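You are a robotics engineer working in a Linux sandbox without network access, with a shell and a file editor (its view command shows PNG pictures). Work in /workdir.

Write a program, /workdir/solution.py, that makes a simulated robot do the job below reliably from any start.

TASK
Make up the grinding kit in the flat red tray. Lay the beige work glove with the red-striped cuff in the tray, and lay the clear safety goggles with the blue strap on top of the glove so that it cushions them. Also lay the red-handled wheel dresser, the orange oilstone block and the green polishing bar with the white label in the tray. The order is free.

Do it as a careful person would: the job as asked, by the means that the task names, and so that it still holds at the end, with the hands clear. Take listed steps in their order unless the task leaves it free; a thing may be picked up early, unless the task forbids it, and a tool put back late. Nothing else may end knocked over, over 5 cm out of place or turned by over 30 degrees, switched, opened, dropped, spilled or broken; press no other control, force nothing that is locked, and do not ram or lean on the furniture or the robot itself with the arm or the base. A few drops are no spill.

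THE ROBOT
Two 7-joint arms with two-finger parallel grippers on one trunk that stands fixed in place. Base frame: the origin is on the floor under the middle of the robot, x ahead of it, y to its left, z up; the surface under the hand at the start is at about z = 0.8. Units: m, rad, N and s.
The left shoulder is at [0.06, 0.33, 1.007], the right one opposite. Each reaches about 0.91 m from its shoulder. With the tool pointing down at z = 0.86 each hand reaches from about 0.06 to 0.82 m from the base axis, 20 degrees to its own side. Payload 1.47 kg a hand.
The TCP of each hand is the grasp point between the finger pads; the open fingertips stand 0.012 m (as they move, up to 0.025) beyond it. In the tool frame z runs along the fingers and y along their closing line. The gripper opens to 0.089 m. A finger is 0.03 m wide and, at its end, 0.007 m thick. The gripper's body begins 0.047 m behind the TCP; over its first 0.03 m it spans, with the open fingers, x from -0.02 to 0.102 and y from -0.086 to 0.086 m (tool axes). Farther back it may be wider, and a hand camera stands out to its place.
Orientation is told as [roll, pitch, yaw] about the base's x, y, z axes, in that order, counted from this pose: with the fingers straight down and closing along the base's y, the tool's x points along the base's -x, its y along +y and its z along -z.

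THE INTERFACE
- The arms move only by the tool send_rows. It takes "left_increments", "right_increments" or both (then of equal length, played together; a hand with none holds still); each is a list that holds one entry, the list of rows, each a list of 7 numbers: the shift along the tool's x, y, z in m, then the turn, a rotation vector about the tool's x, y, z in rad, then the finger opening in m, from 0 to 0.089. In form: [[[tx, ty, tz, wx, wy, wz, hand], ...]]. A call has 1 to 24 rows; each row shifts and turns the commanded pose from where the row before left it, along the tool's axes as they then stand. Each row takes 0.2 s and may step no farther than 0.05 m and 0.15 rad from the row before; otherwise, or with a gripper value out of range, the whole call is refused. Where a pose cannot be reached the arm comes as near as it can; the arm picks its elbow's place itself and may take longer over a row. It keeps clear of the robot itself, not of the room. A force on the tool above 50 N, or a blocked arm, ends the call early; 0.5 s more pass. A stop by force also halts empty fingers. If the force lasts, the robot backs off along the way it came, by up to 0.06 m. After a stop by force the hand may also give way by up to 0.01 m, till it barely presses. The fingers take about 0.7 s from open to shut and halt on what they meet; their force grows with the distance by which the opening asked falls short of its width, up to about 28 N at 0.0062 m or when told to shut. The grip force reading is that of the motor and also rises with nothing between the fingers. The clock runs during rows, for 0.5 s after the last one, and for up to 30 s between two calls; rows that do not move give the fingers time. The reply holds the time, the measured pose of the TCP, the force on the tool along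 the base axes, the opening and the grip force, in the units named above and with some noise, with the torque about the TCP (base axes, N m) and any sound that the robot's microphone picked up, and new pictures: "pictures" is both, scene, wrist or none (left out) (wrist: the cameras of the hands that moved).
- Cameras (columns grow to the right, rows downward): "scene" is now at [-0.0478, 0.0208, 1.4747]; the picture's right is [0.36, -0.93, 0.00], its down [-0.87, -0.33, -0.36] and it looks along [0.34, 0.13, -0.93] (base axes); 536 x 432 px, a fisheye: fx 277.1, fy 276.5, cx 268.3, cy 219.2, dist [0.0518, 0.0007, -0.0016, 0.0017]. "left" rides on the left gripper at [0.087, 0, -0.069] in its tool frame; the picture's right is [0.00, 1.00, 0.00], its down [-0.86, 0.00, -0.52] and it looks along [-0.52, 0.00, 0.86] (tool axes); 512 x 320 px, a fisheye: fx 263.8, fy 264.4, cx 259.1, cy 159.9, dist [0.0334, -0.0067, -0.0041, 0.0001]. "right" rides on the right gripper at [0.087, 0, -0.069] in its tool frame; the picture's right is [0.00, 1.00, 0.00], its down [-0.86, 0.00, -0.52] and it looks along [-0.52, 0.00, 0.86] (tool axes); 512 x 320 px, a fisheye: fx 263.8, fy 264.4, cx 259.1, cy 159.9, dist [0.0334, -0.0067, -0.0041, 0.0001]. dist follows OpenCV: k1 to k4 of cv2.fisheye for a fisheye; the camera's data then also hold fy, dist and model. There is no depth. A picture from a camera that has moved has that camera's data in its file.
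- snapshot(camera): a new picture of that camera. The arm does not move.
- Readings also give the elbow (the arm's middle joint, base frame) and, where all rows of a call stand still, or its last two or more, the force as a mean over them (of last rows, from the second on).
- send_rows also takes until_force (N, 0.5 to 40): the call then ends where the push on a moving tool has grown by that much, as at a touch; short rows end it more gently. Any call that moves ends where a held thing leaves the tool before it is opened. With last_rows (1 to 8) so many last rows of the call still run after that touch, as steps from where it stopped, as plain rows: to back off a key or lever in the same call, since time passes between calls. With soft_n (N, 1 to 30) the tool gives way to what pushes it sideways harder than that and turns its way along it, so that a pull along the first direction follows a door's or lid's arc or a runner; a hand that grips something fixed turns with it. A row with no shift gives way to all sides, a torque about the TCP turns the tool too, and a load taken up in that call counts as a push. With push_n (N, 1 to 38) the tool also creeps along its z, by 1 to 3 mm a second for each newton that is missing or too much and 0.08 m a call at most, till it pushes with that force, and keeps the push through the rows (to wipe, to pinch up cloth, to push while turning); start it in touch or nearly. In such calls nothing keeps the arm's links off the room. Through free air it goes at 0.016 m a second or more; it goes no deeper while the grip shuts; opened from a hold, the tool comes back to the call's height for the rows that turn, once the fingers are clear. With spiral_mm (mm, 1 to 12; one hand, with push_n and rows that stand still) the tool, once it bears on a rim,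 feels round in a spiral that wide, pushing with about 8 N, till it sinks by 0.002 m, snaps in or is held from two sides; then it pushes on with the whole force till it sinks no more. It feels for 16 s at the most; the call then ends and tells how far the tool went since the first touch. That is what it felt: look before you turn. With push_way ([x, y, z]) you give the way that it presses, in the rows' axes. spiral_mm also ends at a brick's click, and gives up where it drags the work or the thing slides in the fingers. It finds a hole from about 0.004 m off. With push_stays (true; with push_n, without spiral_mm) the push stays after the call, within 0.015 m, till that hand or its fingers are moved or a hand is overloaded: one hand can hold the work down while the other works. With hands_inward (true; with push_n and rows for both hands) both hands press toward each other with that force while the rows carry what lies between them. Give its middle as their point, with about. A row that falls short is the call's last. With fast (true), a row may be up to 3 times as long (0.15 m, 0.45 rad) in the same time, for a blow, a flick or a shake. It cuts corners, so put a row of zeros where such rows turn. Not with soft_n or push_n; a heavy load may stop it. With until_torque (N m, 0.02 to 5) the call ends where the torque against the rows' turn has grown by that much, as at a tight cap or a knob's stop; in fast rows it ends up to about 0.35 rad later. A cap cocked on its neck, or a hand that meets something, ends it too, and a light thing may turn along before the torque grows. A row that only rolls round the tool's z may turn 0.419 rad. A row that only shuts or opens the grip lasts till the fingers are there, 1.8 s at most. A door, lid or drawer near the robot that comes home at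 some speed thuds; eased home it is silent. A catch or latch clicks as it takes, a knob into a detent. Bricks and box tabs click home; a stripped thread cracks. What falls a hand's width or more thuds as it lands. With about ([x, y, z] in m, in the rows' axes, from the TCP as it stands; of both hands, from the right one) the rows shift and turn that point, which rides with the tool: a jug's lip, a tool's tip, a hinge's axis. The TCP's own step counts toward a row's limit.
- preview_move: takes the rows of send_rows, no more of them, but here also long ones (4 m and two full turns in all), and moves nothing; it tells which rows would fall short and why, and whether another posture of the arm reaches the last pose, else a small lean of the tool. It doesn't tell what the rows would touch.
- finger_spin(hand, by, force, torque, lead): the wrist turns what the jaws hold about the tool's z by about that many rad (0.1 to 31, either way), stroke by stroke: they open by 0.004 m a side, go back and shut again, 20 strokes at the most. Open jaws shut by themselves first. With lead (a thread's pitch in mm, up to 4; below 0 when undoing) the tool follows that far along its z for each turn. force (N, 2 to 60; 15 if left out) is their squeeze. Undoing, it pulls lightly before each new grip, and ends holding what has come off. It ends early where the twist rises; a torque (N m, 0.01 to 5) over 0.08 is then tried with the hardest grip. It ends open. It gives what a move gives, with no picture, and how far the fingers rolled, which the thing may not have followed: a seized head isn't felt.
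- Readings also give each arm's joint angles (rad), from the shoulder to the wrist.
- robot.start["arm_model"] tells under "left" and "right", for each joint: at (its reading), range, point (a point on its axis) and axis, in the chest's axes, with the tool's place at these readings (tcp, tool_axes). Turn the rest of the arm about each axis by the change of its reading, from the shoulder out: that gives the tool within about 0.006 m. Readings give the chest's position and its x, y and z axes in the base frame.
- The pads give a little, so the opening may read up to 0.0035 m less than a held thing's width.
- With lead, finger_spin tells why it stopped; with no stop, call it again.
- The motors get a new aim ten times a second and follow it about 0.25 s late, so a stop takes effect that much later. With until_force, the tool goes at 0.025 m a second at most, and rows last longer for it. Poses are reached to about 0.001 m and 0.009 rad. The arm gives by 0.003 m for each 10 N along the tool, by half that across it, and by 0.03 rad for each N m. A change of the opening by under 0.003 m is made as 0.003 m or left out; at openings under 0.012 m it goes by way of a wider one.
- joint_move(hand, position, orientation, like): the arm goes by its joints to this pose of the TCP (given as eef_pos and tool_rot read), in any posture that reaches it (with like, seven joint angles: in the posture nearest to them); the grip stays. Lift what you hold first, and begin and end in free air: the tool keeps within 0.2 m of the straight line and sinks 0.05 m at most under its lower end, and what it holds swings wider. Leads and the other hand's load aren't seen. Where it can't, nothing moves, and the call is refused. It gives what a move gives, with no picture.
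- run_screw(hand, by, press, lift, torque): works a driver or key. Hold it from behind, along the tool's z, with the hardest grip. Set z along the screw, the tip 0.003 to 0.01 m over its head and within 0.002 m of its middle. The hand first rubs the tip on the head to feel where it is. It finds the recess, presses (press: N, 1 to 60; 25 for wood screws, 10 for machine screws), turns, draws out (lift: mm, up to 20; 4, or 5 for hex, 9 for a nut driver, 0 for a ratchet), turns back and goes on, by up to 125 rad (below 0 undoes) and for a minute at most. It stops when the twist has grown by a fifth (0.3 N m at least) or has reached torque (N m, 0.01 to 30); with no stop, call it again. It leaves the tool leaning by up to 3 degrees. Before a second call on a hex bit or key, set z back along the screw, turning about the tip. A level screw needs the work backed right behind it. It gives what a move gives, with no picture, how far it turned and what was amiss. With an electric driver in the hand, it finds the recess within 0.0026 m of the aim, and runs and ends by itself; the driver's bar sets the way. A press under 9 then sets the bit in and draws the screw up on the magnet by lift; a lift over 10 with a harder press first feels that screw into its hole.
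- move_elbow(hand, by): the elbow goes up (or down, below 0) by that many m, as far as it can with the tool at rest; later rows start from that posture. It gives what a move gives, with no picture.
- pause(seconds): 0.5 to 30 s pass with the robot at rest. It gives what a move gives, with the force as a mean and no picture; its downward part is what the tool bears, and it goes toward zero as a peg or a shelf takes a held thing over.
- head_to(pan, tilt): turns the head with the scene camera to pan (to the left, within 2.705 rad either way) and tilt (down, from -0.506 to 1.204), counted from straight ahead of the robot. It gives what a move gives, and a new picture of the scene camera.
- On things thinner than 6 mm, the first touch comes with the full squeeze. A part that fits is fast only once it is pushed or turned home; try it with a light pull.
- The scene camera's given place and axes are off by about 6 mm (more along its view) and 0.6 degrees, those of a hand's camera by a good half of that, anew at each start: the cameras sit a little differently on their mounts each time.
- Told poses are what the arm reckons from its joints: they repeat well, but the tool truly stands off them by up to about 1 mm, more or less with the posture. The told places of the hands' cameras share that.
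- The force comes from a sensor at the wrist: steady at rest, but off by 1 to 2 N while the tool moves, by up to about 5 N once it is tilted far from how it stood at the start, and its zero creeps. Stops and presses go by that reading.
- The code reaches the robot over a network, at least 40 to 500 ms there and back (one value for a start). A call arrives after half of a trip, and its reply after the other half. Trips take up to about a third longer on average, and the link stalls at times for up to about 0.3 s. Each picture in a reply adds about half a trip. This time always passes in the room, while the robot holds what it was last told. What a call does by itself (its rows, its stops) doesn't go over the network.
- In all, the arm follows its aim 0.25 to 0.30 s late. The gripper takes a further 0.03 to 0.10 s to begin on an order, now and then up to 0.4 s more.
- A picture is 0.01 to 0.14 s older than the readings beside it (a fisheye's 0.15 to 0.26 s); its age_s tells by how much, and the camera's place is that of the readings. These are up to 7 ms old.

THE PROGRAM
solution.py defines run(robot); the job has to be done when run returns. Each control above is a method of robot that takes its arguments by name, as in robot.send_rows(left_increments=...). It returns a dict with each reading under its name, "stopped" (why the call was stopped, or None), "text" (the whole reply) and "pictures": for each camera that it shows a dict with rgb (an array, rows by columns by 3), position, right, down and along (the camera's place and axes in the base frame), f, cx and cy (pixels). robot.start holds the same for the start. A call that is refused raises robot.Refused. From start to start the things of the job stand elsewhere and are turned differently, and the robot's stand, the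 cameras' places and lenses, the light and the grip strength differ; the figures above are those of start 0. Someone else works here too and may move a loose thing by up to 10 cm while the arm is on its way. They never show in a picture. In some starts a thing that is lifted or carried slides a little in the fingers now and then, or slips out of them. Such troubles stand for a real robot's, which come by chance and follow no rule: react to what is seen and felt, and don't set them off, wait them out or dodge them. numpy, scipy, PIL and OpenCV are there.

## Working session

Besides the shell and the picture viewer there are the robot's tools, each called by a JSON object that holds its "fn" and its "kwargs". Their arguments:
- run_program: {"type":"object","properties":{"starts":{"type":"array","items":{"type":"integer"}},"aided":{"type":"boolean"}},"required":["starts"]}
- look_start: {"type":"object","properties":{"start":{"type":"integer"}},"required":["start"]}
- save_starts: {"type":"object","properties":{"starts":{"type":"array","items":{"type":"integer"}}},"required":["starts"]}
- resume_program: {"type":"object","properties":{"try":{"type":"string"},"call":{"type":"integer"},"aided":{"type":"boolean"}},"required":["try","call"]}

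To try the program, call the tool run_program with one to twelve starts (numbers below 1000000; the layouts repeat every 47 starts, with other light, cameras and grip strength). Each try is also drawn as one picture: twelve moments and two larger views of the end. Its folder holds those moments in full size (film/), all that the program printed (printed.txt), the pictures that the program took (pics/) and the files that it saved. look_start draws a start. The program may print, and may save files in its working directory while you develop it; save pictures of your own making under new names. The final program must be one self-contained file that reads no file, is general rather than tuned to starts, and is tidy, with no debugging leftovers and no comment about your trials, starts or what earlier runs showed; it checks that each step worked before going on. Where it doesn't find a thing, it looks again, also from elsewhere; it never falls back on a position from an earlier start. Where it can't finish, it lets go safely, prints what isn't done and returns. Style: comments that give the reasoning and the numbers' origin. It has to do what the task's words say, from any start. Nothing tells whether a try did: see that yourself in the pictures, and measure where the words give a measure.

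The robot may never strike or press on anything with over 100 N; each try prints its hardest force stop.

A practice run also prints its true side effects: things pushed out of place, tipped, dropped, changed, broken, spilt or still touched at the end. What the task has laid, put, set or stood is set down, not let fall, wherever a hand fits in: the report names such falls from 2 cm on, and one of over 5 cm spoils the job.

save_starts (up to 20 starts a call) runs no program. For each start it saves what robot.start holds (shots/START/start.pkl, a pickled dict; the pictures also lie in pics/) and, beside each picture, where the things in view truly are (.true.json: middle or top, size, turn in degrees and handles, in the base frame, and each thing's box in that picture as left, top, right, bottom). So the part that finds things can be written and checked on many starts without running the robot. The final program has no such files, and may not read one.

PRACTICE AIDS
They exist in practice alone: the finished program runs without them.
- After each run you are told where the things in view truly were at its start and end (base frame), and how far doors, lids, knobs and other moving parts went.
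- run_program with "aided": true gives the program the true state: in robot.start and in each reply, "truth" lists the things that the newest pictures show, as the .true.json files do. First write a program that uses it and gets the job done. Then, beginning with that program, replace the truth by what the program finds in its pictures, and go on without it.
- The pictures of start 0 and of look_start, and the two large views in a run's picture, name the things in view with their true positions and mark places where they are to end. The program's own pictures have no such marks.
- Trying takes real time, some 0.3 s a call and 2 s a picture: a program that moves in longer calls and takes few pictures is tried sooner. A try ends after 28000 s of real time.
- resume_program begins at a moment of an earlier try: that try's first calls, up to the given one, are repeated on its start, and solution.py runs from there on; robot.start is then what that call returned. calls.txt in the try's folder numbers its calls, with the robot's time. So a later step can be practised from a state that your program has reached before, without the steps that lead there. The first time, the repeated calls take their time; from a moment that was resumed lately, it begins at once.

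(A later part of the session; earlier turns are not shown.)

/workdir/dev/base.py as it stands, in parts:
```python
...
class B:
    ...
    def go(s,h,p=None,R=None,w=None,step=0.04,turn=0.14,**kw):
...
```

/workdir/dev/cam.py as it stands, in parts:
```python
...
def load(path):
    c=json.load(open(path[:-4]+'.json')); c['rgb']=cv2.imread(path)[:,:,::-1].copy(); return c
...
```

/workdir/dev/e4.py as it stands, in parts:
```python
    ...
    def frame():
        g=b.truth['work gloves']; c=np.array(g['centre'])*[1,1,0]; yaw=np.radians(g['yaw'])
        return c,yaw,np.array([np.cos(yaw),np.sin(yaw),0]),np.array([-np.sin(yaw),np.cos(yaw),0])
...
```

```bash
mkdir -p /workdir/dev/src; cd /workdir; cat > dev/src/a_base.py <<'E'
"""Make up the grinding kit in the red tray.

The head camera finds the things roughly and the hand cameras measure them from
close by, by fitting a small coloured model of each to the pictures.  A planner
shares the tray out and picks grips that the arms reach without touching
anything else.  Each thing is carried low, set down by touch and looked at
again; what is not where it belongs is done anew.

Units are m, rad and N.  Sizes were measured in hand-camera pictures and by touch.
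"""
import itertools
from collections import namedtuple

import cv2
import numpy as np
from scipy.spatial.transform import Rotation

# ------------------------------------------------------------------ the things

BENCH = 0.800                       # height of the bench top
TRAY_FLOOR = BENCH + 0.002
TRAY_ROOM = np.array([0.204, 0.144])    # half the tray's inner length and width

# Length (a thing's own u axis), width (v) and height.  The glove's fingers and
# the dresser's head point along +u; the goggles' lens faces -v.
SIZE = {
    'tray': (0.420, 0.300, 0.025),
    'glove': (0.270, 0.156, 0.026),
    'goggles': (0.164, 0.159, 0.076),
    'bar': (0.120, 0.035, 0.030),
    'stone': (0.120, 0.040, 0.020),
    'dresser': (0.150, 0.036, 0.023),
    'can': (0.062, 0.062, 0.240),   # not part of the job, only to be kept clear of
}
TOOLS = ('bar', 'stone', 'dresser')
# The glove needs the most room to be laid down, and the tall goggles would be
# in the hands' way, so they come last.
ORDER = ('glove',) + TOOLS + ('goggles',)

# Where a thing is: its middle, the heading of its u axis, the height of its foot.
Place = namedtuple('Place', 'x y yaw z')


class Setback(Exception):
    """A step did not work out; the thing has to be looked for and tried again."""


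# -------------------------------------------------------------------- geometry

EX, EY, UP = np.eye(3)


def rot(axis, angle):
    """Rotation matrices about a unit axis; angle may be an array."""
    k = np.cross(np.eye(3), axis)
    angle = np.asarray(angle, float)[..., None, None]
    return np.eye(3) + np.sin(angle) * k + (1 - np.cos(angle)) * (k @ k)


def unit(v):
    return v / (np.linalg.norm(v, axis=-1, keepdims=True) + 1e-12)


def wrap(angle):
    return (angle + np.pi) % (2 * np.pi) - np.pi


def heading(v):
    return np.arctan2(v[..., 1], v[..., 0])


def to_base(place, points):
    """Points given in a thing's own axes, in the base frame."""
    return np.asarray(points) @ rot(UP, place.yaw).T + [place.x, place.y, place.z]


def to_own(place, points):
    return (np.asarray(points) - [place.x, place.y, place.z]) @ rot(UP, place.yaw)


def pose_at(place, pose):
    """A tool pose (position, axes) given in a thing's own axes, in the base frame."""
    return to_base(place, pose[0]), rot(UP, place.yaw) @ pose[1]


def place_on(under, spot):
    """The place that a spot (a Place in the axes of the thing under it) stands for."""
    x, y, z = to_base(under, [spot.x, spot.y, spot.z])
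    return Place(x, y, wrap(under.yaw + spot.yaw), z)


def raised(pose, by):
    return pose[0] + by * UP, pose[1]


def apart(a, b):
    """About how far the parts of a hand-sized thing move from place a to place b."""
    return np.hypot(a.x - b.x, a.y - b.y) + 0.06 * abs(wrap(a.yaw - b.yaw))


def outline(name, step=0.015):
    """Points round a thing's foot, in its own axes."""
    a, b = np.array(SIZE[name][:2]) / 2
    us, vs = (np.linspace(-h, h, int(2 * h / step) + 2) for h in (a, b))
    return np.array([(u, s * b, 0) for u in us for s in (-1, 1)]
                    + [(s * a, v, 0) for v in vs[1:-1] for s in (-1, 1)])


def blocks(places, leave_out=()):
    """The things as upright blocks: rows of x, y, yaw, half length, half width, top."""
    rows = []
    for name, place in places.items():
        if name in leave_out:
            continue
        length, width, height = SIZE[name]
        if name == 'tray':          # four walls, 6 mm thick
            parts = [(s * 0.207, 0, 0.003, width / 2, height) for s in (-1, 1)]
            parts += [(0, s * 0.147, length / 2, 0.003, height) for s in (-1, 1)]
        elif name == 'goggles':     # the tall frame, and the lower strap behind it
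            parts = [(0, -0.038, length / 2, 0.042, height), (0, 0.04, 0.078, 0.04, 0.05)]
        elif name == 'can':         # widened: it is seen less exactly, and topples easily
            parts = [(0, 0, length / 2 + 0.005, width / 2 + 0.005, height + 0.01)]
        else:
            parts = [(0, 0, length / 2, width / 2, height)]
        for u, v, half_u, half_v, top in parts:
            x, y, z = to_base(place, [u, v, top])
            rows.append((x, y, place.yaw, half_u, half_v, z))
    return rows


def clearance(points, obstacles):
    """Least distance from each set of points (..., n, 3) to the blocks; below 0 inside."""
    least = np.full(points.shape[:-2], 1.0)
    for x, y, yaw, half_u, half_v, top in obstacles:
        dx, dy, c, s = points[..., 0] - x, points[..., 1] - y, np.cos(yaw), np.sin(yaw)
        beyond = np.stack([abs(dx * c + dy * s) - half_u, abs(dy * c - dx * s) - half_v,
                           points[..., 2] - top])
        distance = np.sqrt((np.maximum(beyond, 0) ** 2).sum(0)) + np.minimum(beyond.max(0), 0)
        least = np.minimum(least, distance.min(-1))
    return least


# ---------------------------------------------------------------- arm and hand

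HANDS = ('left', 'right')
SHOULDER = {'left': np.array([0.06, 0.33, 1.007]), 'right': np.array([0.06, -0.33, 1.007])}
# From robot.start['arm_model']: the two long links, the kink between the forearm's
# line and its joint axis, and the TCP's place along and off the last joint's axis.
UPPER_ARM, FOREARM, FOREARM_KINK, HAND_LENGTH, WRIST_OFFSET = 0.298, 0.351, 0.222, 0.247, 0.076
WIDEST = 0.089
CAMERA = np.array([0.087, 0.0, -0.069])     # the hand camera, in tool axes
ZERO_TURN = np.diag([-1.0, 1.0, -1.0])      # the tool's axes at roll = pitch = yaw = 0
NEVER = 1e6                                 # the cost of what cannot be done


def tool_axes(towards, pitch=0.0, roll=0.0):
    """Fingers down and the camera side heading `towards`; pitch lifts that side."""
    return rot(UP, towards) @ rot(EX, roll) @ rot(EY, -np.asarray(pitch)) @ np.diag([1.0, -1, -1])


def overhang(opening):
    """How far the fingertips stand beyond the TCP: they swing on links 55 mm long."""
    return np.sqrt(0.055 ** 2 - (opening / 2 - 0.009) ** 2) - 0.0293


def finger_points(opening):
    """Points on the two fingers, in tool axes; the first twelve are the tips."""
    profile = [(0, 0), (0.007, 0), (0.011, 0.008), (0.012, 0.022), (0.012, 0.035),
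               (0.024, 0.048), (0.040, 0.060)]      # outwards from the pad, back from the tip
    return np.array([(x, side * (opening / 2 + out), overhang(opening) - back)
                     for out, back in profile for side in (-1, 1) for x in (-0.015, 0, 0.015)])


def hand_points(opening):
    """Points on the whole hand.  The body is as told, and narrows with the opening."""
    half = max(0.05, opening / 2 + 0.042)
    ys = np.linspace(-half, half, 5)
    body = [(x, y, -0.047) for x in np.linspace(-0.02, 0.102, 5) for y in ys]
    body += [(x, y, z) for z in (-0.08, -0.13) for x in (-0.04, 0.035, 0.11) for y in ys]
    body += [(0.05 * np.cos(a), 0.05 * np.sin(a), z)
             for z in (-0.18, -0.23) for a in np.arange(8) * np.pi / 4]
    return np.vstack([finger_points(opening), body])


def carried(points, pose):
    """Points in tool axes, in the base frame for each of many poses."""
    return points @ np.swapaxes(pose[1], -1, -2) + pose[0][..., None, :]


def posture(hand, pose):
    """The elbow-up arm for tool poses: its wrist, its reach, the wrist's bend and twist.

    The wrist joint sits off the tool's axis, on the forearm's side, so wrist and
    forearm are found in turns.  The twist is 0 with the camera facing outwards.
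    """
    position, axes = pose
    along = axes[..., 2]
    forearm = unit((position - SHOULDER[hand]) * [1, 1, 0])
    for _ in range(4):
        outwards = unit(forearm - (forearm * along).sum(-1, keepdims=True) * along)
        wrist = position - HAND_LENGTH * along - WRIST_OFFSET * outwards
        line = wrist - SHOULDER[hand]
        reach = np.linalg.norm(line, axis=-1)
        cosine = (FOREARM ** 2 + reach ** 2 - UPPER_ARM ** 2) / (2 * FOREARM * reach)
        slope = np.arcsin(line[..., 2] / reach) - np.arccos(np.clip(cosine, -1, 1)) - FOREARM_KINK
        forearm = (np.cos(slope)[..., None] * unit(line * [1, 1, 0])
                   + np.sin(slope)[..., None] * UP)
    bend = np.arccos(np.clip((forearm * along).sum(-1), -1, 1))
    twist = np.arctan2((outwards * axes[..., 1]).sum(-1), (outwards * axes[..., 0]).sum(-1))
    return wrist, reach, bend, twist


def penalty(value, easy, limit):
    """0 on the easy side, growing to 2 at the limit, and beyond that NEVER and more."""
    share = np.maximum((value - easy) / (limit - easy), 0)
    return np.where(share > 1, NEVER * share, 2 * share ** 2)


def strain(hand, pose):
    """What tool poses cost the arm.

    It is stretched out at 0.649 m; a straight wrist is a singularity; the last
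    joint ends at 3.05 rad.  Near each of these the elbow would swing about.
    """
    _, reach, bend, twist = posture(hand, pose)
    return (penalty(reach, 0.60, 0.642) + penalty(reach, 0.28, 0.22)
            + penalty(bend, 0.55, 0.28) + penalty(abs(twist), 2.1, 2.75))


def crowding(gap):
    """What a gap costs: the things' places are known to about 3 mm."""
    return 2 * penalty(gap, 0.022, 0.003)


def effort(hand, pose, opening, obstacles):
    """Strain, plus the cost of coming near the obstacles with hand or wrist."""
    pose = np.broadcast_arrays(pose[0], pose[1][..., 0])[0], pose[1]
    points = carried(hand_points(opening), pose)
    wrist = posture(hand, pose)[0][..., None, :]
    gap = np.minimum(clearance(points, obstacles), clearance(wrist, obstacles) - 0.07)
    too_low = points[..., 18:, 2].min(-1) < BENCH + 0.006      # all but the fingers' ends
    return strain(hand, pose) + crowding(gap) + NEVER * too_low


def between(a, b, shares, turn=None):
    """Poses at shares (0 to 1) of the way from a to b, turning by `turn` about the upright."""
    if turn is None:
        turn = wrap(heading(b[1][:, 0]) - heading(a[1][:, 0]))
    rest = Rotation.from_matrix(a[1].T @ rot(UP, -turn) @ b[1]).as_rotvec()
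    axes = rot(UP, turn * shares) @ a[1] @ rot(unit(rest), np.linalg.norm(rest) * shares)
    return a[0] + shares[:, None] * (b[0] - a[0]), axes


def route(hand, start, goal, opening, obstacles, load=None):
    """The cheapest of a family of ways from start to goal, as a list of poses.

    The ways rise by more or less, bow towards the shoulder (a far hand cannot turn
    freely), and do their turning early or late.  load: its points in tool axes.
    """
    swing = wrap(heading(goal[0] - SHOULDER[hand]) - heading(start[0] - SHOULDER[hand]))
    # Of the two ways round, take the one that does not pass the last joint's end.
    turn = swing + posture(hand, goal)[3] - posture(hand, start)[3]
    turn += wrap(heading(goal[1][:, 0]) - heading(start[1][:, 0]) - turn)
    shares = np.linspace(0, 1, 25)
    timings = (shares, np.clip(2 * shares - 1, 0, 1), np.clip(2 * shares, 0, 1))
    inwards = unit((SHOULDER[hand] - (start[0] + goal[0]) / 2) * [1, 1, 0])
    best, best_cost = None, np.inf
    for rise, bow, timing in itertools.product((0, 0.02, 0.045, 0.09, 0.16), (0, 0.05, 0.1, 0.17),
                                               range(3)):
        cost = 40 * rise + 10 * bow + 0.2 * (timing > 0)
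        if cost >= best_cost:
            continue
        positions = between(start, goal, shares)[0] + np.outer(bow * np.sin(np.pi * shares), inwards)
        if rise:
            level = min(start[0][2], goal[0][2]) + rise
            positions[:, 2] = np.maximum(positions[:, 2], level)
        way = positions, between(start, goal, timings[timing], turn)[1]
        costs = effort(hand, way, opening, obstacles)
        if load is not None:
            costs += penalty(clearance(carried(load, way), obstacles), 0.012, 0.003)
        cost += costs.max() + costs.mean()
        if cost < best_cost:
            best, best_cost = way, cost
    return list(zip(*best)) + [goal], best_cost


def lookout(hand, target, axes, distance, obstacles):
    """A pose near the given axes from which the hand camera sees the target.

    The target lies 27 degrees off the tool's axis: near the picture's middle and
    clear of the fingers.  Leaning the hand outwards brings far targets in reach.
    """
    sight = CAMERA + distance * np.array([-0.454, 0, 0.891])
    sideways = np.cross(unit((target - SHOULDER[hand]) * [1, 1, 0]), UP)
    leans, turns = np.array(list(itertools.product(np.arange(-0.4, 0.95, 0.1),
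                                                   np.arange(-3, 3.1, 0.5)))).T
    options = rot(sideways, leans) @ rot(UP, turns) @ axes
    poses = target - options @ sight, options
    steepness = np.arccos(-(options @ unit(sight - CAMERA))[:, 2])
    costs = (effort(hand, poses, WIDEST, obstacles) + 2 * abs(leans) + abs(turns)
             + penalty(steepness, 0.5, 1.1) + penalty(poses[0][:, 2], BENCH + 0.1, BENCH + 0.06))
    best = costs.argmin()
    return poses[0][best], poses[1][best]
E
cat > dev/src/c_plan.py <<'E'


# ------------------------------------------------------------ grips and plans

# What the pads close on: its middle in the thing's own axes, its thickness, and
# the height down to which the fingertips go.  The goggles are taken by the frame,
# one finger inside the strap and above the nose piece.
Hold = namedtuple('Hold', 'middle width floor')
HOLD = {
    'bar': Hold((0, 0, 0.016), 0.035, 0.004),
    'stone': Hold((0, 0, 0.011), 0.040, 0.003),
    'dresser': Hold((0.012, 0, 0.012), 0.023, 0.003),
    'goggles': Hold((0, -0.055, 0.062), 0.046, 0.029),
    'glove': Hold((0, 0, 0.045), 0.029, 0.030),     # by a raised side strip, see below
}
PITCHES = (0, 0.15, 0.3, 0.45, 0.6)
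# Rolling lifts one finger, so the lower the thing, the less it may roll.
ROLL_LIMIT = {'bar': 0.34, 'stone': 0.18, 'dresser': 0.18, 'goggles': 0.3}
CARRY = 0.045       # loads travel this high: over the 25 mm rim, and a slip is no long fall
EASE = 0.007        # each finger backs off this far to let go between other things

# The glove is a flat slab too wide for the jaws.  It bends only along two lines,
# 27 mm to each side of its middle, so a side strip is folded up and then gripped.
FOLD_LINE = 0.027
GLOVE_EDGE = {-1: 0.071, 1: 0.077}      # from the middle; +1 is the thumb's side
GLOVE_DROP = 0.105                      # how far the rest hangs down below a fold line

# pick: the tool's pose in the thing's own axes; hold: the same for setting it down;
# spot: where it goes, in the axes of the tray (goggles: of the glove).
Plan = namedtuple('Plan', 'cost hand opening pick hold spot side', defaults=(0,))


def grip_pose(hold, axes, opening):
    """The tool aimed at the hold's middle and sunk till the lowest tip is at its floor."""
    tips = np.vstack([finger_points(w)[:12] for w in (opening, hold.width)])
    lowest = (axes[..., 2, :] @ tips.T).min(-1)
    depth = (hold.floor - hold.middle[2] - lowest) / axes[..., 2, 2]
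    return hold.middle + depth[..., None] * axes[..., 2], axes


def best_picks(name, hand, places):
    """The cheapest way to pick a thing up, for each camera side and pitch.

    These two stay the same till it is set down.  Far things that lie across the
    arm also need some roll, or jaws that come askew and turn it as they shut.
    """
    hold, obstacles = HOLD[name], blocks(places, [name])
    rolls = ROLL_LIMIT[name] * np.linspace(-1, 1, 5)
    skews = (0,) if name == 'goggles' else (0, -0.2, 0.2, -0.4, 0.4)
    grips = np.array(list(itertools.product((0, np.pi), PITCHES)))
    best = [Plan(np.inf, hand, 0, None, None, None)] * len(grips)
    for skew, slack in itertools.product(skews, (0.03, 0.018)):
        opening = min(WIDEST, hold.width / np.cos(skew) + 0.045 * abs(np.tan(skew)) + slack)
        axes = tool_axes(grips[:, :1] + skew, grips[:, 1:], rolls)
        picks = grip_pose(hold, axes, opening)
        poses = pose_at(places[name], picks)
        costs = (np.maximum(effort(hand, poses, opening, obstacles),
                            effort(hand, raised(poses, CARRY), opening, obstacles))
                 + 3 * grips[:, 1:] ** 2 + 2 * (rolls / ROLL_LIMIT[name]) ** 2
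                 + 5 * abs(skew) + 1.0 * (slack < 0.02))
        for i, j in enumerate(costs.argmin(1)):
            if costs[i, j] < best[i].cost:
                level = tool_axes(*grips[i], rolls[j] / 2)
                best[i] = Plan(costs[i, j], hand, opening, (picks[0][i, j], picks[1][i, j]),
                               grip_pose(hold, level, hold.width), None)
    return [plan for plan in best if plan.cost < NEVER]


def poses_over(under, spots, hold):
    """Tool poses in the base frame that bring a held thing to each of many spots."""
    turns = rot(UP, spots[:, 2])
    return pose_at(under, (spots[:, [0, 1, 3]] + turns @ hold[0], turns @ hold[1]))


def turning(hand, a, b):
    """A small cost for twisting the wrist between two poses."""
    return 0.3 * abs(posture(hand, a)[3] - posture(hand, b)[3])


def footprints(name, spots):
    """Half sizes, along the tray's axes, of a tool at the spots and of the fingers on it."""
    halves = np.array([np.array(SIZE[name][:2]) / 2, [0.03, HOLD[name].width / 2 + EASE + 0.011]])
    across = abs(np.sin(spots[:, 2])) > 0.5
    return np.where(across[:, None, None], halves[:, ::-1], halves)


def tool_options(name, hands, places):
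    """All spots in the tray that a tool can be brought to: spots, costs and plans."""
    tray = places['tray']
    grid = itertools.product(np.arange(-0.18, 0.181, 0.012), np.arange(-0.108, 0.109, 0.009),
                             np.arange(4) * np.pi / 2, [TRAY_FLOOR - BENCH])
    spots = np.array(list(grid))
    wall_gap = (TRAY_ROOM - abs(spots[:, :2]) - footprints(name, spots).max(1)).min(1)
    spots, wall_gap = spots[wall_gap > 0.003], wall_gap[wall_gap > 0.003]
    plans = [plan for hand in hands for plan in best_picks(name, hand, places)]
    if not plans:
        return spots[:0], np.zeros(0), []
    costs = []
    for plan in plans:
        poses = raised(poses_over(tray, spots, plan.hold), CARRY)
        costs.append(plan.cost + strain(plan.hand, poses)
                     + turning(plan.hand, pose_at(places[name], plan.pick), poses))
    which, costs = np.argmin(costs, 0), np.min(costs, 0) + crowding(wall_gap)
    # A tool fills the same room end for end: keep the cheaper way round.
    order = np.argsort(costs)
    rooms = np.round(np.c_[spots[order, :2], abs(np.sin(spots[order, 2]))], 4) + 0.0
    keep = order[np.unique(rooms, axis=0, return_index=True)[1]]
    keep = keep[costs[keep] < NEVER]
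    return spots[keep], costs[keep], [plans[i] for i in which[keep]]


def share_out(options, places, waiting):
    """Spots for up to three tools together: the whole cost, and each one's plan.

    options: tool_options by name.  waiting: what will have left its present place.
    """
    obstacles = blocks(places, ['tray', *waiting])
    short = {}
    for name, (spots, costs, plans) in options.items():
        fingers = finger_points(HOLD[name].width + 2 * EASE)[12:18] * [2, 1, 0] + HOLD[name].middle
        points = np.vstack([outline(name), fingers * [1, 1, 0]])
        points = carried(points, poses_over(places['tray'], spots, (np.zeros(3), np.eye(3))))
        costs = costs + crowding(clearance(points, obstacles))
        keep = np.flatnonzero(costs < NEVER)
        if len(keep):
            short[name] = spots[keep], costs[keep], [plans[i] for i in keep]
    names = list(short)
    total = np.zeros([len(short[name][0]) for name in names], np.float32)

    def spread(values, *axes):
        return values.reshape([n if i in axes else 1 for i, n in enumerate(total.shape)])

    for i, name in enumerate(names):
        total += spread(short[name][1], i)
    for (i, a), (j, b) in itertools.combinations(enumerate(names), 2):
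        offset = abs(short[a][0][:, None, :2] - short[b][0][None, :, :2])
        size_a, size_b = footprints(a, short[a][0]), footprints(b, short[b][0])
        gaps = [(offset - size_a[:, None, m] - size_b[None, :, n]).max(-1)
                for m, n in ((0, 0), (0, 1), (1, 0))]   # both are never held at once
        total += spread(crowding(np.min(gaps, 0)), i, j)
    best = np.unravel_index(total.argmin(), total.shape)
    chosen = {name: short[name][2][k]._replace(spot=Place(*short[name][0][k]))
              for name, k in zip(names, best)}
    return float(total[best]) + NEVER * (len(options) - len(names)), chosen


def plan_tool(name, hands, places, waiting):
    """A plan for one tool that leaves room for the others that are still waiting."""
    others = [other for other in waiting if other in TOOLS and other != name and other in places]
    options = {other: tool_options(other, HANDS, places) for other in others}
    options[name] = tool_options(name, hands, places)
    cost, chosen = share_out(options, places, [name, *waiting])
    if cost >= NEVER:
        cost, chosen = share_out({name: options[name]}, places, [name])
    return chosen.get(name)


def plan_goggles(hands, places):
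    """The goggles go on the glove's middle, best with strap and frame along its length."""
    yaws = np.arange(24) * np.pi / 12
    spots = np.array([(u - 0.012 * np.sin(yaw) * abs(np.cos(yaw)), 0.012 * np.cos(yaw) ** 3, yaw,
                       SIZE['glove'][2]) for u in (0, -0.025, 0.025) for yaw in yaws])
    obstacles, best = blocks(places, ['goggles']), None
    for plan in [plan for hand in hands for plan in best_picks('goggles', hand, places)]:
        poses = poses_over(places['glove'], spots, plan.hold)
        costs = (plan.cost + effort(plan.hand, raised(poses, 0.02), plan.opening, obstacles)
                 + turning(plan.hand, pose_at(places['goggles'], plan.pick), poses)
                 + 2 * np.cos(spots[:, 2]) ** 2 + 40 * abs(spots[:, 0]))
        if costs.min() < (best.cost if best else NEVER):
            best = plan._replace(cost=costs.min(), spot=Place(*spots[costs.argmin()]))
    return best


def fold_up(side, towards):
    """How the fingers fold a side strip up: (position, axes, opening) in the glove's axes.

    One fingertip holds the glove's middle down.  The other starts 10 mm outside
    the edge, closes by 16 mm, which takes up any error in the edge's place, and
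    rolls the strip round its fold line till it stays up by itself (77 degrees).
    Gives the closing poses, the rolling poses and the fold line's new place.
    """
    out, x_axis = side * EY, np.cos(towards) * EX
    outer = (GLOVE_EDGE[side] + 0.010) * out + 0.006 * UP
    inner = outer - 0.0857 * out + 0.020 * UP           # 0.088 m off, on the glove's top
    line = (FOLD_LINE - 0.006) * out + 0.013 * UP
    strip = GLOVE_EDGE[side] - FOLD_LINE

    def pose(tip):
        opening = np.linalg.norm(tip - inner)
        along = np.cross(x_axis, tip - inner) / opening
        along *= -np.sign(along[2])
        return ((tip + inner) / 2 - overhang(opening) * along,
                np.stack([x_axis, np.cross(along, x_axis), along], 1), opening)

    closing = [pose(outer - by * out) for by in (0, 0, 0, 0, 0.004, 0.008, 0.012, 0.016, 0.016)]
    rolling = [pose(line + (strip - by) * (np.cos(angle) * out + np.sin(angle) * UP))
               for angle, by in zip(np.linspace(-0.15, 1.35, 16), np.linspace(0, 0.004, 16))]
    return closing, rolling, line


def strip_grip(side, towards, pitch, roll=0.0):
    """The tool's pose on a raised strip, which leans outwards by roll, in the glove's axes."""
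    position, axes = grip_pose(HOLD['glove'], tool_axes(towards, pitch), HOLD['glove'].width)
    lean = rot(EX, -side * roll)
    return side * FOLD_LINE * EY + 0.013 * UP + lean @ (position - 0.013 * UP), lean @ axes


def draping(side, hold):
    """Tool positions, in the laid glove's axes, that let the hanging glove down flat.

    Its low edge lands first and the hand swings down round it, pulling a little
    all the way so that the glove cannot buckle.
    """
    angles = np.linspace(np.pi / 2, 0, 9)[:, None]
    arc = GLOVE_DROP * (np.sin(angles) * UP - 1.05 * (1 - np.cos(angles)) * side * EY)
    return hold[0] + np.vstack([arc[0] + CARRY * UP, arc])


def plan_glove(hands, places, waiting):
    """Which strip to lift, and the corner of the tray that leaves most room for the tools."""
    glove, tray, obstacles = places['glove'], places['tray'], blocks(places, ['glove'])
    options = {name: tool_options(name, HANDS, places)
               for name in waiting if name in TOOLS and name in places}
    corner = TRAY_ROOM - np.array(SIZE['glove'][:2]) / 2 - 0.022     # 22 mm from two walls
    spots, rooms = [], []
    for u, v in itertools.product((-corner[0], 0, corner[0]), (-corner[1], corner[1])):
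        spot = Place(u, v, 0, TRAY_FLOOR - BENCH)
        room = share_out(options, {**places, 'glove': place_on(tray, spot)}, list(options))[0]
        spots += [spot, spot._replace(yaw=np.pi)]
        rooms += [min(room, 100)] * 2
    spots, best = np.array(spots), None
    for hand, side, towards in itertools.product(hands, (-1, 1), (0, np.pi)):
        closing, rolling, _ = fold_up(side, towards)
        folding = max(effort(hand, pose_at(glove, pose), pose[2], obstacles)
                      for pose in (closing[0], rolling[5], rolling[10], rolling[-1]))
        for pitch, roll in itertools.product(PITCHES, (0, 0.25, 0.5)):
            pick, hold = strip_grip(side, towards, pitch), strip_grip(side, towards, pitch, roll)
            at = pose_at(glove, pick)
            lifting = max(effort(hand, at, WIDEST, obstacles),
                          strain(hand, raised(at, GLOVE_DROP + CARRY)))
            if folding + lifting >= NEVER:
                break
            laying = [effort(hand, poses_over(tray, spots, (position, hold[1])), 0.06, obstacles)
                      for position in draping(side, hold)[::3]]
            # With the strip towards the near wall, the loose edge lands in free room.
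            loose_edge_at_wall = side * np.cos(spots[:, 2]) * spots[:, 1] < 0
            costs = (folding + lifting + np.max(laying, 0) + rooms + 3 * loose_edge_at_wall
                     + turning(hand, at, poses_over(tray, spots, hold))
                     + 5 * pitch ** 2 + 4 * roll + 0.5 * (side > 0))
            if costs.min() < (best.cost if best else NEVER):
                best = Plan(costs.min(), hand, WIDEST, pick, hold, Place(*spots[costs.argmin()]), side)
    return best
E
cat > dev/lay.py <<'E'
import json,glob,numpy as np
NM={'red tray':'tray','work gloves':'glove','safety goggles':'goggles','polishing bar':'bar','oilstone':'stone','wheel dresser':'dresser','spindle oil aerosol can':'can'}
def layout(s):
    th={}
    for c in ('scene','left','right'):
        for t in json.load(open(f'/workdir/shots/{s}/pics/000_{c}.true.json'))['things']:
            if t['name'] in NM: th[NM[t['name']]]=(t['centre'][0],t['centre'][1],np.radians(t['yaw']),0.8)
    return th
E
cat > dev/t_plan.py <<'E'
import sys,time; sys.path.insert(0,'dev')
from lay import *
exec(open('dev/src/a_base.py').read()+open('dev/src/c_plan.py').read())
np.set_printoptions(precision=3,suppress=True,linewidth=160)
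def ang(R):
    return np.round([np.arcsin(np.clip(R[2,0]/np.hypot(R[2,0],R[2,2]),-1,1)),np.arcsin(R[2,1]),heading(R[:,1])+np.pi/2],2)
for s in range(20):
    P={k:Place(*v) for k,v in layout(s).items()}
    P.setdefault('can',Place(0.65,0.80,0,0.8))
    print('--',s); wait=list(ORDER)
    for n in ORDER:
        t=time.time(); wait.remove(n)
        pl=plan_glove(HANDS,P,wait) if n=='glove' else plan_goggles(HANDS,P) if n=='goggles' else plan_tool(n,HANDS,P,wait)
        if pl is None: print('   ',n,'NONE'); continue
        print('   %-8s %5s cost %.1f open %.3f pick %s hold %s spot %s side %d  %.1fs'%(n,pl.hand,pl.cost,pl.opening,ang(pl.pick[1]),ang(pl.hold[1]),np.array(pl.spot)[:3],pl.side,time.time()-t))
        P[n]=place_on(P['glove' if n=='goggles' else 'tray'],pl.spot)
E
python3 dev/t_plan.py
```

```text
bash:  2098 Killed                     python3 dev/t_plan.py
```

```bash
cd /workdir; ls -la dev/src; free -m; python3 - <<'E'
import re
p='dev/src/c_plan.py'; s=open(p).read()
old=s[s.index("        keep = np.flatnonzero(costs < NEVER)\n        if len(keep):"):s.index("    names = list(short)")]
new='''        # The cheapest spot of each 24 x 18 mm cell keeps the joint search small.
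        order = np.argsort(costs)
        cells = np.c_[np.floor(spots[order, :2] / [0.024, 0.018] + 0.25),
                      abs(np.sin(spots[order, 2])) > 0.5]
        keep = order[np.sort(np.unique(cells, axis=0, return_index=True)[1])][:160]
        keep = keep[costs[keep] < NEVER]
        if len(keep):
            short[name] = spots[keep], costs[keep], [plans[i] for i in keep]
'''
s=s.replace(old,new)
open(p,'w').write(s)
E
(ulimit -v 3000000; timeout 550 python3 -u dev/t_plan.py)
```

```text
total 40
drwxr-xr-x 2 agent agent  4096 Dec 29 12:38 .
drwxr-xr-x 4 agent agent  4096 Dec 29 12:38 ..
-rw-r--r-- 1 agent agent 13366 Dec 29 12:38 a_base.py
-rw-r--r-- 1 agent agent 13411 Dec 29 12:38 c_plan.py
               total        used        free      shared  buff/cache   available
Mem:            3984         242        3845          13          40        3741
Swap:              0           0           0
-- 0
   glove     left cost 3.8 open 0.089 pick [0.   0.   3.14] hold [0.   0.   3.14] spot [-0.047 -0.044  0.   ] side -1  0.7s
   bar       left cost 0.0 open 0.065 pick [0.   0.   3.14] hold [0.   0.   3.14] spot [-0.084  0.09   0.   ] side 0  0.4s
   stone    right cost 0.1 open 0.070 pick [0.15 0.   0.  ] hold [0.15 0.   0.  ] spot [ 0.144 -0.054  4.712] side 0  0.2s
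   dresser   left cost 0.5 open 0.053 pick [0.   0.09 3.14] hold [0.   0.04 3.14] spot [0.096 0.09  0.   ] side 0  0.1s
   goggles   left cost 0.1 open 0.076 pick [0. 0. 0.] hold [0. 0. 0.] spot [-0.     0.     1.571] side 0  0.0s
-- 1
   glove     left cost 4.7 open 0.089 pick [0.15 0.   0.  ] hold [0.15 0.5  0.  ] spot [0.047 0.044 0.   ] side 1  0.6s
   bar       left cost 0.0 open 0.065 pick [0. 0. 0.] hold [0. 0. 0.] spot [-0.144  0.036  4.712] side 0  0.3s
   stone    right cost 0.1 open 0.070 pick [0.15 0.   3.14] hold [0.15 0.   3.14] spot [ 0.048 -0.09   3.142] side 0  0.2s
   dresser  right cost 0.0 open 0.053 pick [0. 0. 0.] hold [0. 0. 0.] spot [-0.108 -0.09   0.   ] side 0  0.1s
   goggles   left cost 3.4 open 0.076 pick [0.45 0.15 0.  ] hold [0.45 0.08 0.  ] spot [ 0.    -0.     4.712] side 0  0.0s
-- 2
   glove     left cost 9.7 open 0.089 pick [0.3 0.  0. ] hold [ 0.3  -0.25  0.  ] spot [-0.047 -0.044  0.   ] side -1  0.8s
   bar       left cost 1.3 open 0.065 pick [0.6  0.   3.14] hold [0.6  0.   3.14] spot [-0.12   0.09   3.142] side 0  0.3s
   stone    right cost 3.7 open 0.089 pick [ 0.6  -0.09  3.54] hold [ 0.6  -0.04  3.14] spot [0.12  0.09  3.142] side 0  0.2s
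   dresser  right cost 0.0 open 0.053 pick [0.   0.   3.14] hold [0.   0.   3.14] spot [ 0.144 -0.027  4.712] side 0  0.1s
   goggles   left cost 0.7 open 0.076 pick [0.3 0.  0. ] hold [0.3 0.  0. ] spot [-0.     0.     1.571] side 0  0.0s
-- 3
   glove     left cost 7.4 open 0.089 pick [0.15 0.   3.14] hold [0.15 0.   3.14] spot [-0.047 -0.044  3.142] side 1  0.5s
   bar       left cost 0.0 open 0.065 pick [0.   0.   3.14] hold [0.   0.   3.14] spot [-0.036  0.09   3.142] side 0  0.3s
   stone    right cost 2.2 open 0.070 pick [ 0.45 -0.09  3.14] hold [ 0.45 -0.04  3.14] spot [0.12  0.09  3.142] side 0  0.2s
   dresser  right cost 1.7 open 0.053 pick [0.   0.   3.14] hold [0.   0.   3.14] spot [ 0.144 -0.045  4.712] side 0  0.1s
   goggles   left cost 0.3 open 0.076 pick [0. 0. 0.] hold [0. 0. 0.] spot [-0.     0.     1.571] side 0  0.0s
-- 4
   glove     left cost 7.3 open 0.089 pick [0.15 0.   0.  ] hold [0.15 0.   0.  ] spot [-0.047 -0.044  0.   ] side -1  0.6s
   bar       left cost 0.3 open 0.065 pick [0.3 0.  0. ] hold [0.3 0.  0. ] spot [-0.12  0.09  0.  ] side 0  0.3s
   stone    right cost 5.5 open 0.089 pick [0.6  0.09 2.74] hold [0.6  0.04 3.14] spot [0.024 0.09  0.   ] side 0  0.2s
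   dresser  right cost 0.0 open 0.053 pick [0. 0. 0.] hold [0. 0. 0.] spot [ 0.144 -0.045  1.571] side 0  0.1s
   goggles   left cost 3.3 open 0.076 pick [0.45 0.3  0.  ] hold [0.45 0.15 0.  ] spot [-0.     0.     1.571] side 0  0.0s
-- 5
   glove     left cost 18.4 open 0.089 pick [0.6 0.  0. ] hold [ 0.6 -0.5  0. ] spot [-0.047  0.044  0.   ] side -1  0.6s
   bar       left cost 0.3 open 0.065 pick [0.3  0.   3.14] hold [0.3  0.   3.14] spot [-0.048 -0.09   3.142] side 0  0.3s
   stone    right cost 3.9 open 0.058 pick [0. 0. 0.] hold [0. 0. 0.] spot [ 0.12  -0.09   3.142] side 0  0.2s
   dresser  right cost 1.8 open 0.041 pick [0.15 0.   0.  ] hold [0.15 0.   0.  ] spot [0.144 0.045 1.571] side 0  0.1s
   goggles   left cost 0.7 open 0.076 pick [0.45 0.   3.14] hold [0.45 0.   3.14] spot [ 0.    -0.     4.712] side 0  0.0s
-- 6
    glove NONE
   bar       left cost 1.5 open 0.065 pick [ 0.45 -0.17  3.14] hold [ 0.45 -0.08  3.14] spot [ 0.048 -0.054  1.571] side 0  0.4s
   stone    right cost 2.7 open 0.080 pick [0.6  0.09 2.94] hold [0.6  0.04 3.14] spot [0.144 0.054 4.712] side 0  0.2s
   dresser  right cost 0.0 open 0.053 pick [0.   0.   3.14] hold [0.   0.   3.14] spot [-0.072 -0.     3.142] side 0  0.1s
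   goggles   left cost 3.9 open 0.076 pick [0.3 0.3 0. ] hold [0.3  0.15 0.  ] spot [ 0.    -0.     4.712] side 0  0.0s
-- 7
   glove     left cost 9.8 open 0.089 pick [0.15 0.   0.  ] hold [0.15 0.5  0.  ] spot [-0.047 -0.044  3.142] side 1  0.5s
   bar       left cost 4.5 open 0.065 pick [0.6  0.34 3.14] hold [0.6  0.17 3.14] spot [0.096 0.09  0.   ] side 0  0.3s
   stone    right cost 1.8 open 0.070 pick [0.45 0.09 3.14] hold [0.45 0.04 3.14] spot [ 0.144 -0.054  1.571] side 0  0.2s
   dresser  right cost 0.0 open 0.053 pick [0. 0. 0.] hold [0. 0. 0.] spot [-0.06   0.09   3.142] side 0  0.1s
   goggles   left cost 0.0 open 0.076 pick [0. 0. 0.] hold [0. 0. 0.] spot [ 0.    -0.     4.712] side 0  0.0s
-- 8
   glove     left cost 10.3 open 0.089 pick [0.15 0.   3.14] hold [ 0.15 -0.25  3.14] spot [0.047 0.044 0.   ] side 1  0.6s
   bar      right cost 1.9 open 0.065 pick [0.6  0.17 3.14] hold [0.6  0.08 3.14] spot [-0.06  -0.09   3.142] side 0  0.4s
   stone    right cost 4.0 open 0.070 pick [0.15 0.18 3.14] hold [0.15 0.09 3.14] spot [-0.144  0.009  1.571] side 0  0.2s
   dresser   left cost 0.3 open 0.053 pick [0.3  0.   3.14] hold [0.3  0.   3.14] spot [ 0.108 -0.081  0.   ] side 0  0.1s
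   goggles   left cost 0.5 open 0.076 pick [0.3 0.  0. ] hold [0.3 0.  0. ] spot [ 0.    -0.     4.712] side 0  0.0s
-- 9
   glove     left cost 105.2 open 0.089 pick [0.3 0.  0. ] hold [0.3 0.5 0. ] spot [-0.047  0.044  0.   ] side 1  0.5s
   bar       left cost 1.6 open 0.065 pick [0.6  0.17 3.14] hold [0.6  0.08 3.14] spot [-0.12  -0.09   3.142] side 0  0.3s
   stone    right cost 0.3 open 0.070 pick [0.3 0.  0. ] hold [0.3 0.  0. ] spot [ 0.024 -0.09   0.   ] side 0  0.2s
    dresser NONE
   goggles   left cost 1.8 open 0.076 pick [0.6  0.   3.14] hold [0.6  0.   3.14] spot [-0.005 -0.001  2.094] side 0  0.0s
-- 10
   glove     left cost 4.5 open 0.089 pick [0.45 0.   0.  ] hold [0.45 0.   0.  ] spot [-0.047 -0.044  3.142] side 1  0.6s
   bar       left cost 0.0 open 0.065 pick [0. 0. 0.] hold [0. 0. 0.] spot [ 0.144 -0.054  1.571] side 0  0.3s
   stone    right cost 0.3 open 0.070 pick [0.3  0.   3.14] hold [0.3  0.   3.14] spot [-0.12  0.09  0.  ] side 0  0.2s
   dresser  right cost 0.0 open 0.053 pick [0.   0.   3.14] hold [0.   0.   3.14] spot [0.048 0.09  0.   ] side 0  0.1s
   goggles   left cost 1.2 open 0.076 pick [0.15 0.15 3.14] hold [0.15 0.08 3.14] spot [ 0.    -0.     4.712] side 0  0.0s
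-- 11
   glove     left cost 9.3 open 0.089 pick [0.45 0.   3.14] hold [0.45 0.5  3.14] spot [-0.047 -0.044  0.   ] side -1  0.6s
   bar       left cost 0.3 open 0.065 pick [0.3 0.  0. ] hold [0.3 0.  0. ] spot [0.12  0.09  3.142] side 0  0.4s
   stone    right cost 0.0 open 0.070 pick [0. 0. 0.] hold [0. 0. 0.] spot [ 0.144 -0.054  4.712] side 0  0.2s
   dresser  right cost 0.3 open 0.053 pick [0.3  0.   3.14] hold [0.3  0.   3.14] spot [-0.036  0.09   0.   ] side 0  0.1s
   goggles   left cost 2.3 open 0.076 pick [0.6 0.  0. ] hold [0.6 0.  0. ] spot [-0.003 -0.     1.833] side 0  0.0s
-- 12
   glove     left cost 4.0 open 0.089 pick [0.15 0.   3.14] hold [0.15 0.   3.14] spot [0.047 0.044 0.   ] side 1  0.5s
   bar       left cost 1.1 open 0.065 pick [0.3  0.17 3.14] hold [0.3  0.08 3.14] spot [-0.084 -0.09   0.   ] side 0  0.3s
   stone    right cost 0.3 open 0.070 pick [0.3 0.  0. ] hold [0.3 0.  0. ] spot [-0.144  0.063  4.712] side 0  0.2s
   dresser  right cost 0.0 open 0.053 pick [0. 0. 0.] hold [0. 0. 0.] spot [ 0.084 -0.09   3.142] side 0  0.1s
   goggles   left cost 0.6 open 0.076 pick [0.3  0.   3.14] hold [0.3  0.   3.14] spot [0.003 0.    4.974] side 0  0.0s
-- 13
   glove     left cost 5.0 open 0.089 pick [0.3  0.   3.14] hold [0.3  0.   3.14] spot [-0.047  0.044  3.142] side -1  0.6s
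   bar       left cost 0.0 open 0.065 pick [0. 0. 0.] hold [0. 0. 0.] spot [-0.12  -0.09   3.142] side 0  0.4s
   stone    right cost 2.1 open 0.070 pick [ 0.   -0.09  3.14] hold [ 0.   -0.04  3.14] spot [0.144 0.018 4.712] side 0  0.2s
   dresser   left cost 0.0 open 0.053 pick [0.   0.   3.14] hold [0.   0.   3.14] spot [ 0.048 -0.09   3.142] side 0  0.1s
   goggles   left cost 0.7 open 0.076 pick [0.3  0.   3.14] hold [0.3  0.   3.14] spot [-0.     0.     1.571] side 0  0.0s
-- 14
   glove     left cost 11.3 open 0.089 pick [0.15 0.   0.  ] hold [0.15 0.5  0.  ] spot [0.047 0.044 0.   ] side 1  0.6s
   bar       left cost 2.1 open 0.053 pick [ 0.   -0.17  3.14] hold [ 0.   -0.08  3.14] spot [-0.144  0.054  1.571] side 0  0.3s
   stone    right cost 1.3 open 0.070 pick [0.45 0.09 3.14] hold [0.45 0.04 3.14] spot [ 0.12  -0.09   3.142] side 0  0.2s
   dresser  right cost 0.0 open 0.053 pick [0. 0. 0.] hold [0. 0. 0.] spot [-0.048 -0.09   0.   ] side 0  0.1s
   goggles   left cost 1.7 open 0.076 pick [0.3  0.   3.14] hold [0.3  0.   3.14] spot [-0.006 -0.004  2.356] side 0  0.0s
-- 15
   glove     left cost 5.3 open 0.089 pick [0.15 0.   3.14] hold [0.15 0.   3.14] spot [-0.047  0.044  3.142] side -1  0.6s
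   bar       left cost 2.0 open 0.065 pick [0.   0.34 0.  ] hold [0.   0.17 0.  ] spot [-0.12 -0.09  0.  ] side 0  0.3s
   stone    right cost 0.8 open 0.070 pick [0.45 0.   0.  ] hold [0.45 0.   0.  ] spot [0.144 0.054 1.571] side 0  0.2s
   dresser  right cost 0.0 open 0.053 pick [0. 0. 0.] hold [0. 0. 0.] spot [ 0.048 -0.09   0.   ] side 0  0.1s
   goggles   left cost 1.0 open 0.076 pick [0.3 0.  0. ] hold [0.3 0.  0. ] spot [-0.     0.     1.571] side 0  0.0s
-- 16
    glove NONE
   bar       left cost 0.0 open 0.065 pick [0. 0. 0.] hold [0. 0. 0.] spot [0.144 0.054 1.571] side 0  0.4s
   stone    right cost 1.4 open 0.058 pick [0.15 0.   3.14] hold [0.15 0.   3.14] spot [-0.084  0.081  0.   ] side 0  0.2s
   dresser  right cost 0.0 open 0.053 pick [0. 0. 0.] hold [0. 0. 0.] spot [ 0.084 -0.045  4.712] side 0  0.1s
   goggles   left cost 1.1 open 0.076 pick [0.3 0.  0. ] hold [0.3 0.  0. ] spot [ 0.    -0.     4.712] side 0  0.0s
-- 17
   glove     left cost 2.9 open 0.089 pick [0.15 0.   0.  ] hold [0.15 0.   0.  ] spot [-0.047 -0.044  0.   ] side -1  0.6s
   bar       left cost 1.1 open 0.065 pick [ 0.45 -0.17  0.  ] hold [ 0.45 -0.08  0.  ] spot [ 0.144 -0.036  4.712] side 0  0.3s
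   stone    right cost 0.5 open 0.070 pick [0.3  0.   3.14] hold [0.3  0.   3.14] spot [0.12  0.09  3.142] side 0  0.2s
   dresser  right cost 0.0 open 0.053 pick [0.   0.   3.14] hold [0.   0.   3.14] spot [-0.048  0.09   3.142] side 0  0.1s
   goggles   left cost 0.3 open 0.076 pick [0.15 0.   0.  ] hold [0.15 0.   0.  ] spot [ 0.    -0.     4.712] side 0  0.0s
-- 18
   glove     left cost 4.8 open 0.089 pick [0.45 0.   3.14] hold [0.45 0.   3.14] spot [-0.047 -0.044  0.   ] side -1  0.6s
   bar       left cost 0.0 open 0.065 pick [0.   0.   3.14] hold [0.   0.   3.14] spot [0.12 0.09 0.  ] side 0  0.4s
   stone    right cost 0.0 open 0.070 pick [0.   0.   3.14] hold [0.   0.   3.14] spot [ 0.144 -0.009  4.712] side 0  0.2s
   dresser  right cost 0.0 open 0.053 pick [0.   0.   3.14] hold [0.   0.   3.14] spot [-0.036  0.09   0.   ] side 0  0.1s
   goggles   left cost 0.7 open 0.076 pick [0.15 0.   3.14] hold [0.15 0.   3.14] spot [-0.003  0.     1.309] side 0  0.0s
-- 19
   glove     left cost 1.1 open 0.089 pick [0.   0.   3.14] hold [0.   0.   3.14] spot [-0.047  0.044  3.142] side -1  0.6s
   bar       left cost 0.1 open 0.065 pick [0.15 0.   0.  ] hold [0.15 0.   0.  ] spot [ 0.12 -0.09  0.  ] side 0  0.3s
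   stone    right cost 0.1 open 0.070 pick [0.15 0.   3.14] hold [0.15 0.   3.14] spot [0.144 0.054 4.712] side 0  0.2s
   dresser   left cost 0.3 open 0.053 pick [0.3 0.  0. ] hold [0.3 0.  0. ] spot [-0.048 -0.09   0.   ] side 0  0.1s
   goggles   left cost 0.3 open 0.076 pick [0.3 0.  0. ] hold [0.3 0.  0. ] spot [ 0.    -0.     4.712] side 0  0.0s
```

```bash
cd /workdir; grep -E "^(touch|rolled|off|up|grip|lift|lower)" runs/008_start10/printed.txt | sed 's/ F \[.*q / q /; s/STOP.*//' | tail -14; cat > dev/t2.py <<'E'
import sys,time; sys.path.insert(0,'dev')
from lay import *
exec(open('dev/src/a_base.py').read()+open('dev/src/c_plan.py').read())
np.set_printoptions(precision=2,suppress=True,linewidth=160)
for s in (10,5,6,16):
    P={k:Place(*v) for k,v in layout(s).items()}; ob=blocks(P,['glove'])
    for side in (-1,1):
      for tw in (0,np.pi):
        c,r,_=fold_up(side,tw); print(s,side,round(tw),end=': ')
        for q in (c[0],r[5],r[10],r[-1],strip_grip(side,tw,0),raised(strip_grip(side,tw,0),0.15)):
            a=pose_at(P['glove'],q); print(np.array(posture('left',a)[1:]),'%.0f'%min(99,effort('left',a,0.089,ob)),end=' | ')
        print()
E
python3 dev/t2.py
```

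```text
off t 48.6 p [0.5121, 0.4011, 0.8589] r [-0.422, -0.002, -1.518] q [0.133, 0.435, -0.314, 1.782, 0.082, 1.367, 1.408] 
up t 50.5 p [0.507, 0.4019, 0.888] r [0.0, 0.0, -1.518] q [0.175, 0.047, -0.335, 2.231, 0.019, 0.867, 1.449] 
touch t 62.6 p [0.5872, 0.4035, 0.8275] r [-0.23, 0.0, -1.553] q [0.106, 0.557, -0.283, 1.684, 0.127, 1.152, 1.37] 
rolled t 68.8 p [0.5527, 0.4036, 0.8608] r [0.608, -0.002, -1.553] q [-0.23, 0.106, 0.244, 2.438, 1.372, -0.038, 0.211] 
off t 70.9 p [0.5543, 0.4026, 0.8704] r [0.606, -0.002, -1.553] q [-0.197, 0.072, 0.199, 2.473, 1.159, -0.021, 0.419] 
up t 72.9 p [0.5772, 0.4035, 0.8885] r [-0.002, -0.004, -1.553] q [0.003, 0.26, -0.157, 1.951, 0.052, 0.937, 1.408] 
grip t 78.1 p [0.5759, 0.4026, 0.8574] r [-0.002, 0.007, -1.557] q [0.007, 0.302, -0.154, 1.991, 0.051, 0.853, 1.412] 
lift t 80.6 p [0.5555, 0.4015, 0.9048] r [-0.002, 0.009, -1.557] q [0.017, 0.171, -0.164, 2.021, 0.023, 0.953, 1.426] 
lift t 83.3 p [0.516, 0.4017, 0.9575] r [0.003, 0.002, -1.557] q [0.016, -0.019, -0.169, 2.093, -0.005, 1.065, 1.431] 
lift t 85.1 p [0.5156, 0.4014, 0.9878] r [-0.002, 0.009, -1.557] q [0.017, -0.04, -0.166, 2.026, -0.017, 1.155, 1.443] 
lower t 90.3 p [0.5164, 0.4014, 0.9416] r [-0.002, 0.011, -1.557] q [0.014, 0.002, -0.166, 2.115, -0.012, 1.026, 1.44] 
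lower t 92.8 p [0.5511, 0.4019, 0.9187] r [0.0, 0.004, -1.557] q [0.012, 0.14, -0.162, 2.019, 0.023, 0.986, 1.422] 
lower t 95.1 p [0.5703, 0.402, 0.8861] r [-0.004, 0.005, -1.559] q [0.01, 0.244, -0.157, 1.981, 0.04, 0.925, 1.417] 
lower t 97.2 p [0.5776, 0.4034, 0.8655] r [-0.004, 0.005, -1.557] q [0.005, 0.297, -0.155, 1.972, 0.052, 0.88, 1.408] 
10 -1 0: [0.51 1.14 1.51] 0 | [0.44 0.78 1.49] 0 | [0.35 0.31 1.41] 2 | [ 0.4   0.15 -1.49] 99 | [0.45 0.83 1.5 ] 0 | [0.5  1.24 1.5 ] 0 | 
10 -1 3: [ 0.51  1.14 -1.63] 0 | [ 0.44  0.78 -1.65] 0 | [ 0.35  0.31 -1.73] 2 | [0.4  0.15 1.65] 99 | [ 0.45  0.83 -1.65] 0 | [ 0.5   1.24 -1.65] 0 | 
10 1 0: [0.31 0.34 1.42] 1 | [0.4  0.83 1.49] 0 | [0.51 1.37 1.51] 0 | [0.62 2.01 1.51] 0 | [0.39 0.78 1.49] 0 | [0.45 1.2  1.49] 0 | 
10 1 3: [ 0.31  0.34 -1.72] 1 | [ 0.4   0.83 -1.65] 0 | [ 0.51  1.37 -1.63] 0 | [ 0.62  2.01 -1.63] 0 | [ 0.39  0.78 -1.65] 0 | [ 0.45  1.2  -1.65] 0 | 
5 -1 0: [ 0.24  0.32 -1.42] 2 | [ 0.33  0.74 -1.49] 0 | [ 0.42  1.16 -1.52] 0 | [ 0.51  1.58 -1.53] 0 | [ 0.32  0.74 -1.49] 0 | [ 0.39  1.21 -1.49] 0 | 
5 -1 3: [0.24 0.32 1.72] 2 | [0.33 0.74 1.65] 0 | [0.42 1.16 1.62] 0 | [0.51 1.58 1.62] 0 | [0.32 0.74 1.65] 0 | [0.39 1.21 1.65] 0 | 
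5 1 0: [ 0.45  1.03 -1.52] 0 | [ 0.36  0.67 -1.49] 0 | [ 0.27  0.14 -1.17] 99 | [0.29 0.17 1.53] 99 | [ 0.37  0.76 -1.5 ] 0 | [ 0.44  1.2  -1.5 ] 0 | 
5 1 3: [0.45 1.03 1.62] 0 | [0.36 0.67 1.65] 0 | [0.27 0.14 1.97] 99 | [ 0.29  0.17 -1.61] 99 | [0.37 0.76 1.64] 0 | [0.44 1.2  1.64] 0 | 
6 -1 0: [0.4  0.97 1.41] 0 | [0.33 0.68 1.34] 0 | [0.25 0.3  1.06] 2 | [ 0.29  0.17 -1.26] 99 | [0.33 0.74 1.35] 0 | [0.4  1.2  1.35] 0 | 
6 -1 3: [ 0.4   0.97 -1.73] 0 | [ 0.33  0.68 -1.8 ] 0 | [ 0.25  0.3  -2.09] 2 | [0.29 0.17 1.88] 99 | [ 0.33  0.74 -1.8 ] 0 | [ 0.4  1.2 -1.8] 0 | 
6 1 0: [0.2  0.35 1.09] 99 | [0.29 0.78 1.33] 0 | [0.4  1.22 1.42] 0 | [0.5  1.69 1.45] 0 | [0.28 0.74 1.31] 0 | [0.36 1.23 1.31] 0 | 
6 1 3: [ 0.2   0.35 -2.06] 99 | [ 0.29  0.78 -1.81] 0 | [ 0.4   1.22 -1.73] 0 | [ 0.5   1.69 -1.69] 0 | [ 0.28  0.74 -1.83] 0 | [ 0.36  1.23 -1.83] 0 | 
16 -1 0: [0.4  0.98 1.59] 0 | [0.33 0.68 1.6 ] 0 | [0.24 0.27 1.64] 99 | [ 0.3   0.09 -1.55] 99 | [0.34 0.74 1.6 ] 0 | [0.41 1.2  1.6 ] 0 | 
16 -1 3: [ 0.4   0.98 -1.55] 0 | [ 0.33  0.68 -1.54] 0 | [ 0.24  0.27 -1.5 ] 99 | [0.3  0.09 1.59] 99 | [ 0.34  0.74 -1.54] 0 | [ 0.41  1.2  -1.54] 0 | 
16 1 0: [0.2  0.33 1.64] 99 | [0.29 0.78 1.6 ] 0 | [0.4  1.23 1.59] 0 | [0.51 1.71 1.59] 0 | [0.29 0.74 1.61] 0 | [0.36 1.23 1.61] 0 | 
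16 1 3: [ 0.2   0.33 -1.5 ] 99 | [ 0.29  0.78 -1.54] 0 | [ 0.4   1.23 -1.55] 0 | [ 0.51  1.71 -1.55] 0 | [ 0.29  0.74 -1.54] 0 | [ 0.36  1.23 -1.54] 0 | 
```

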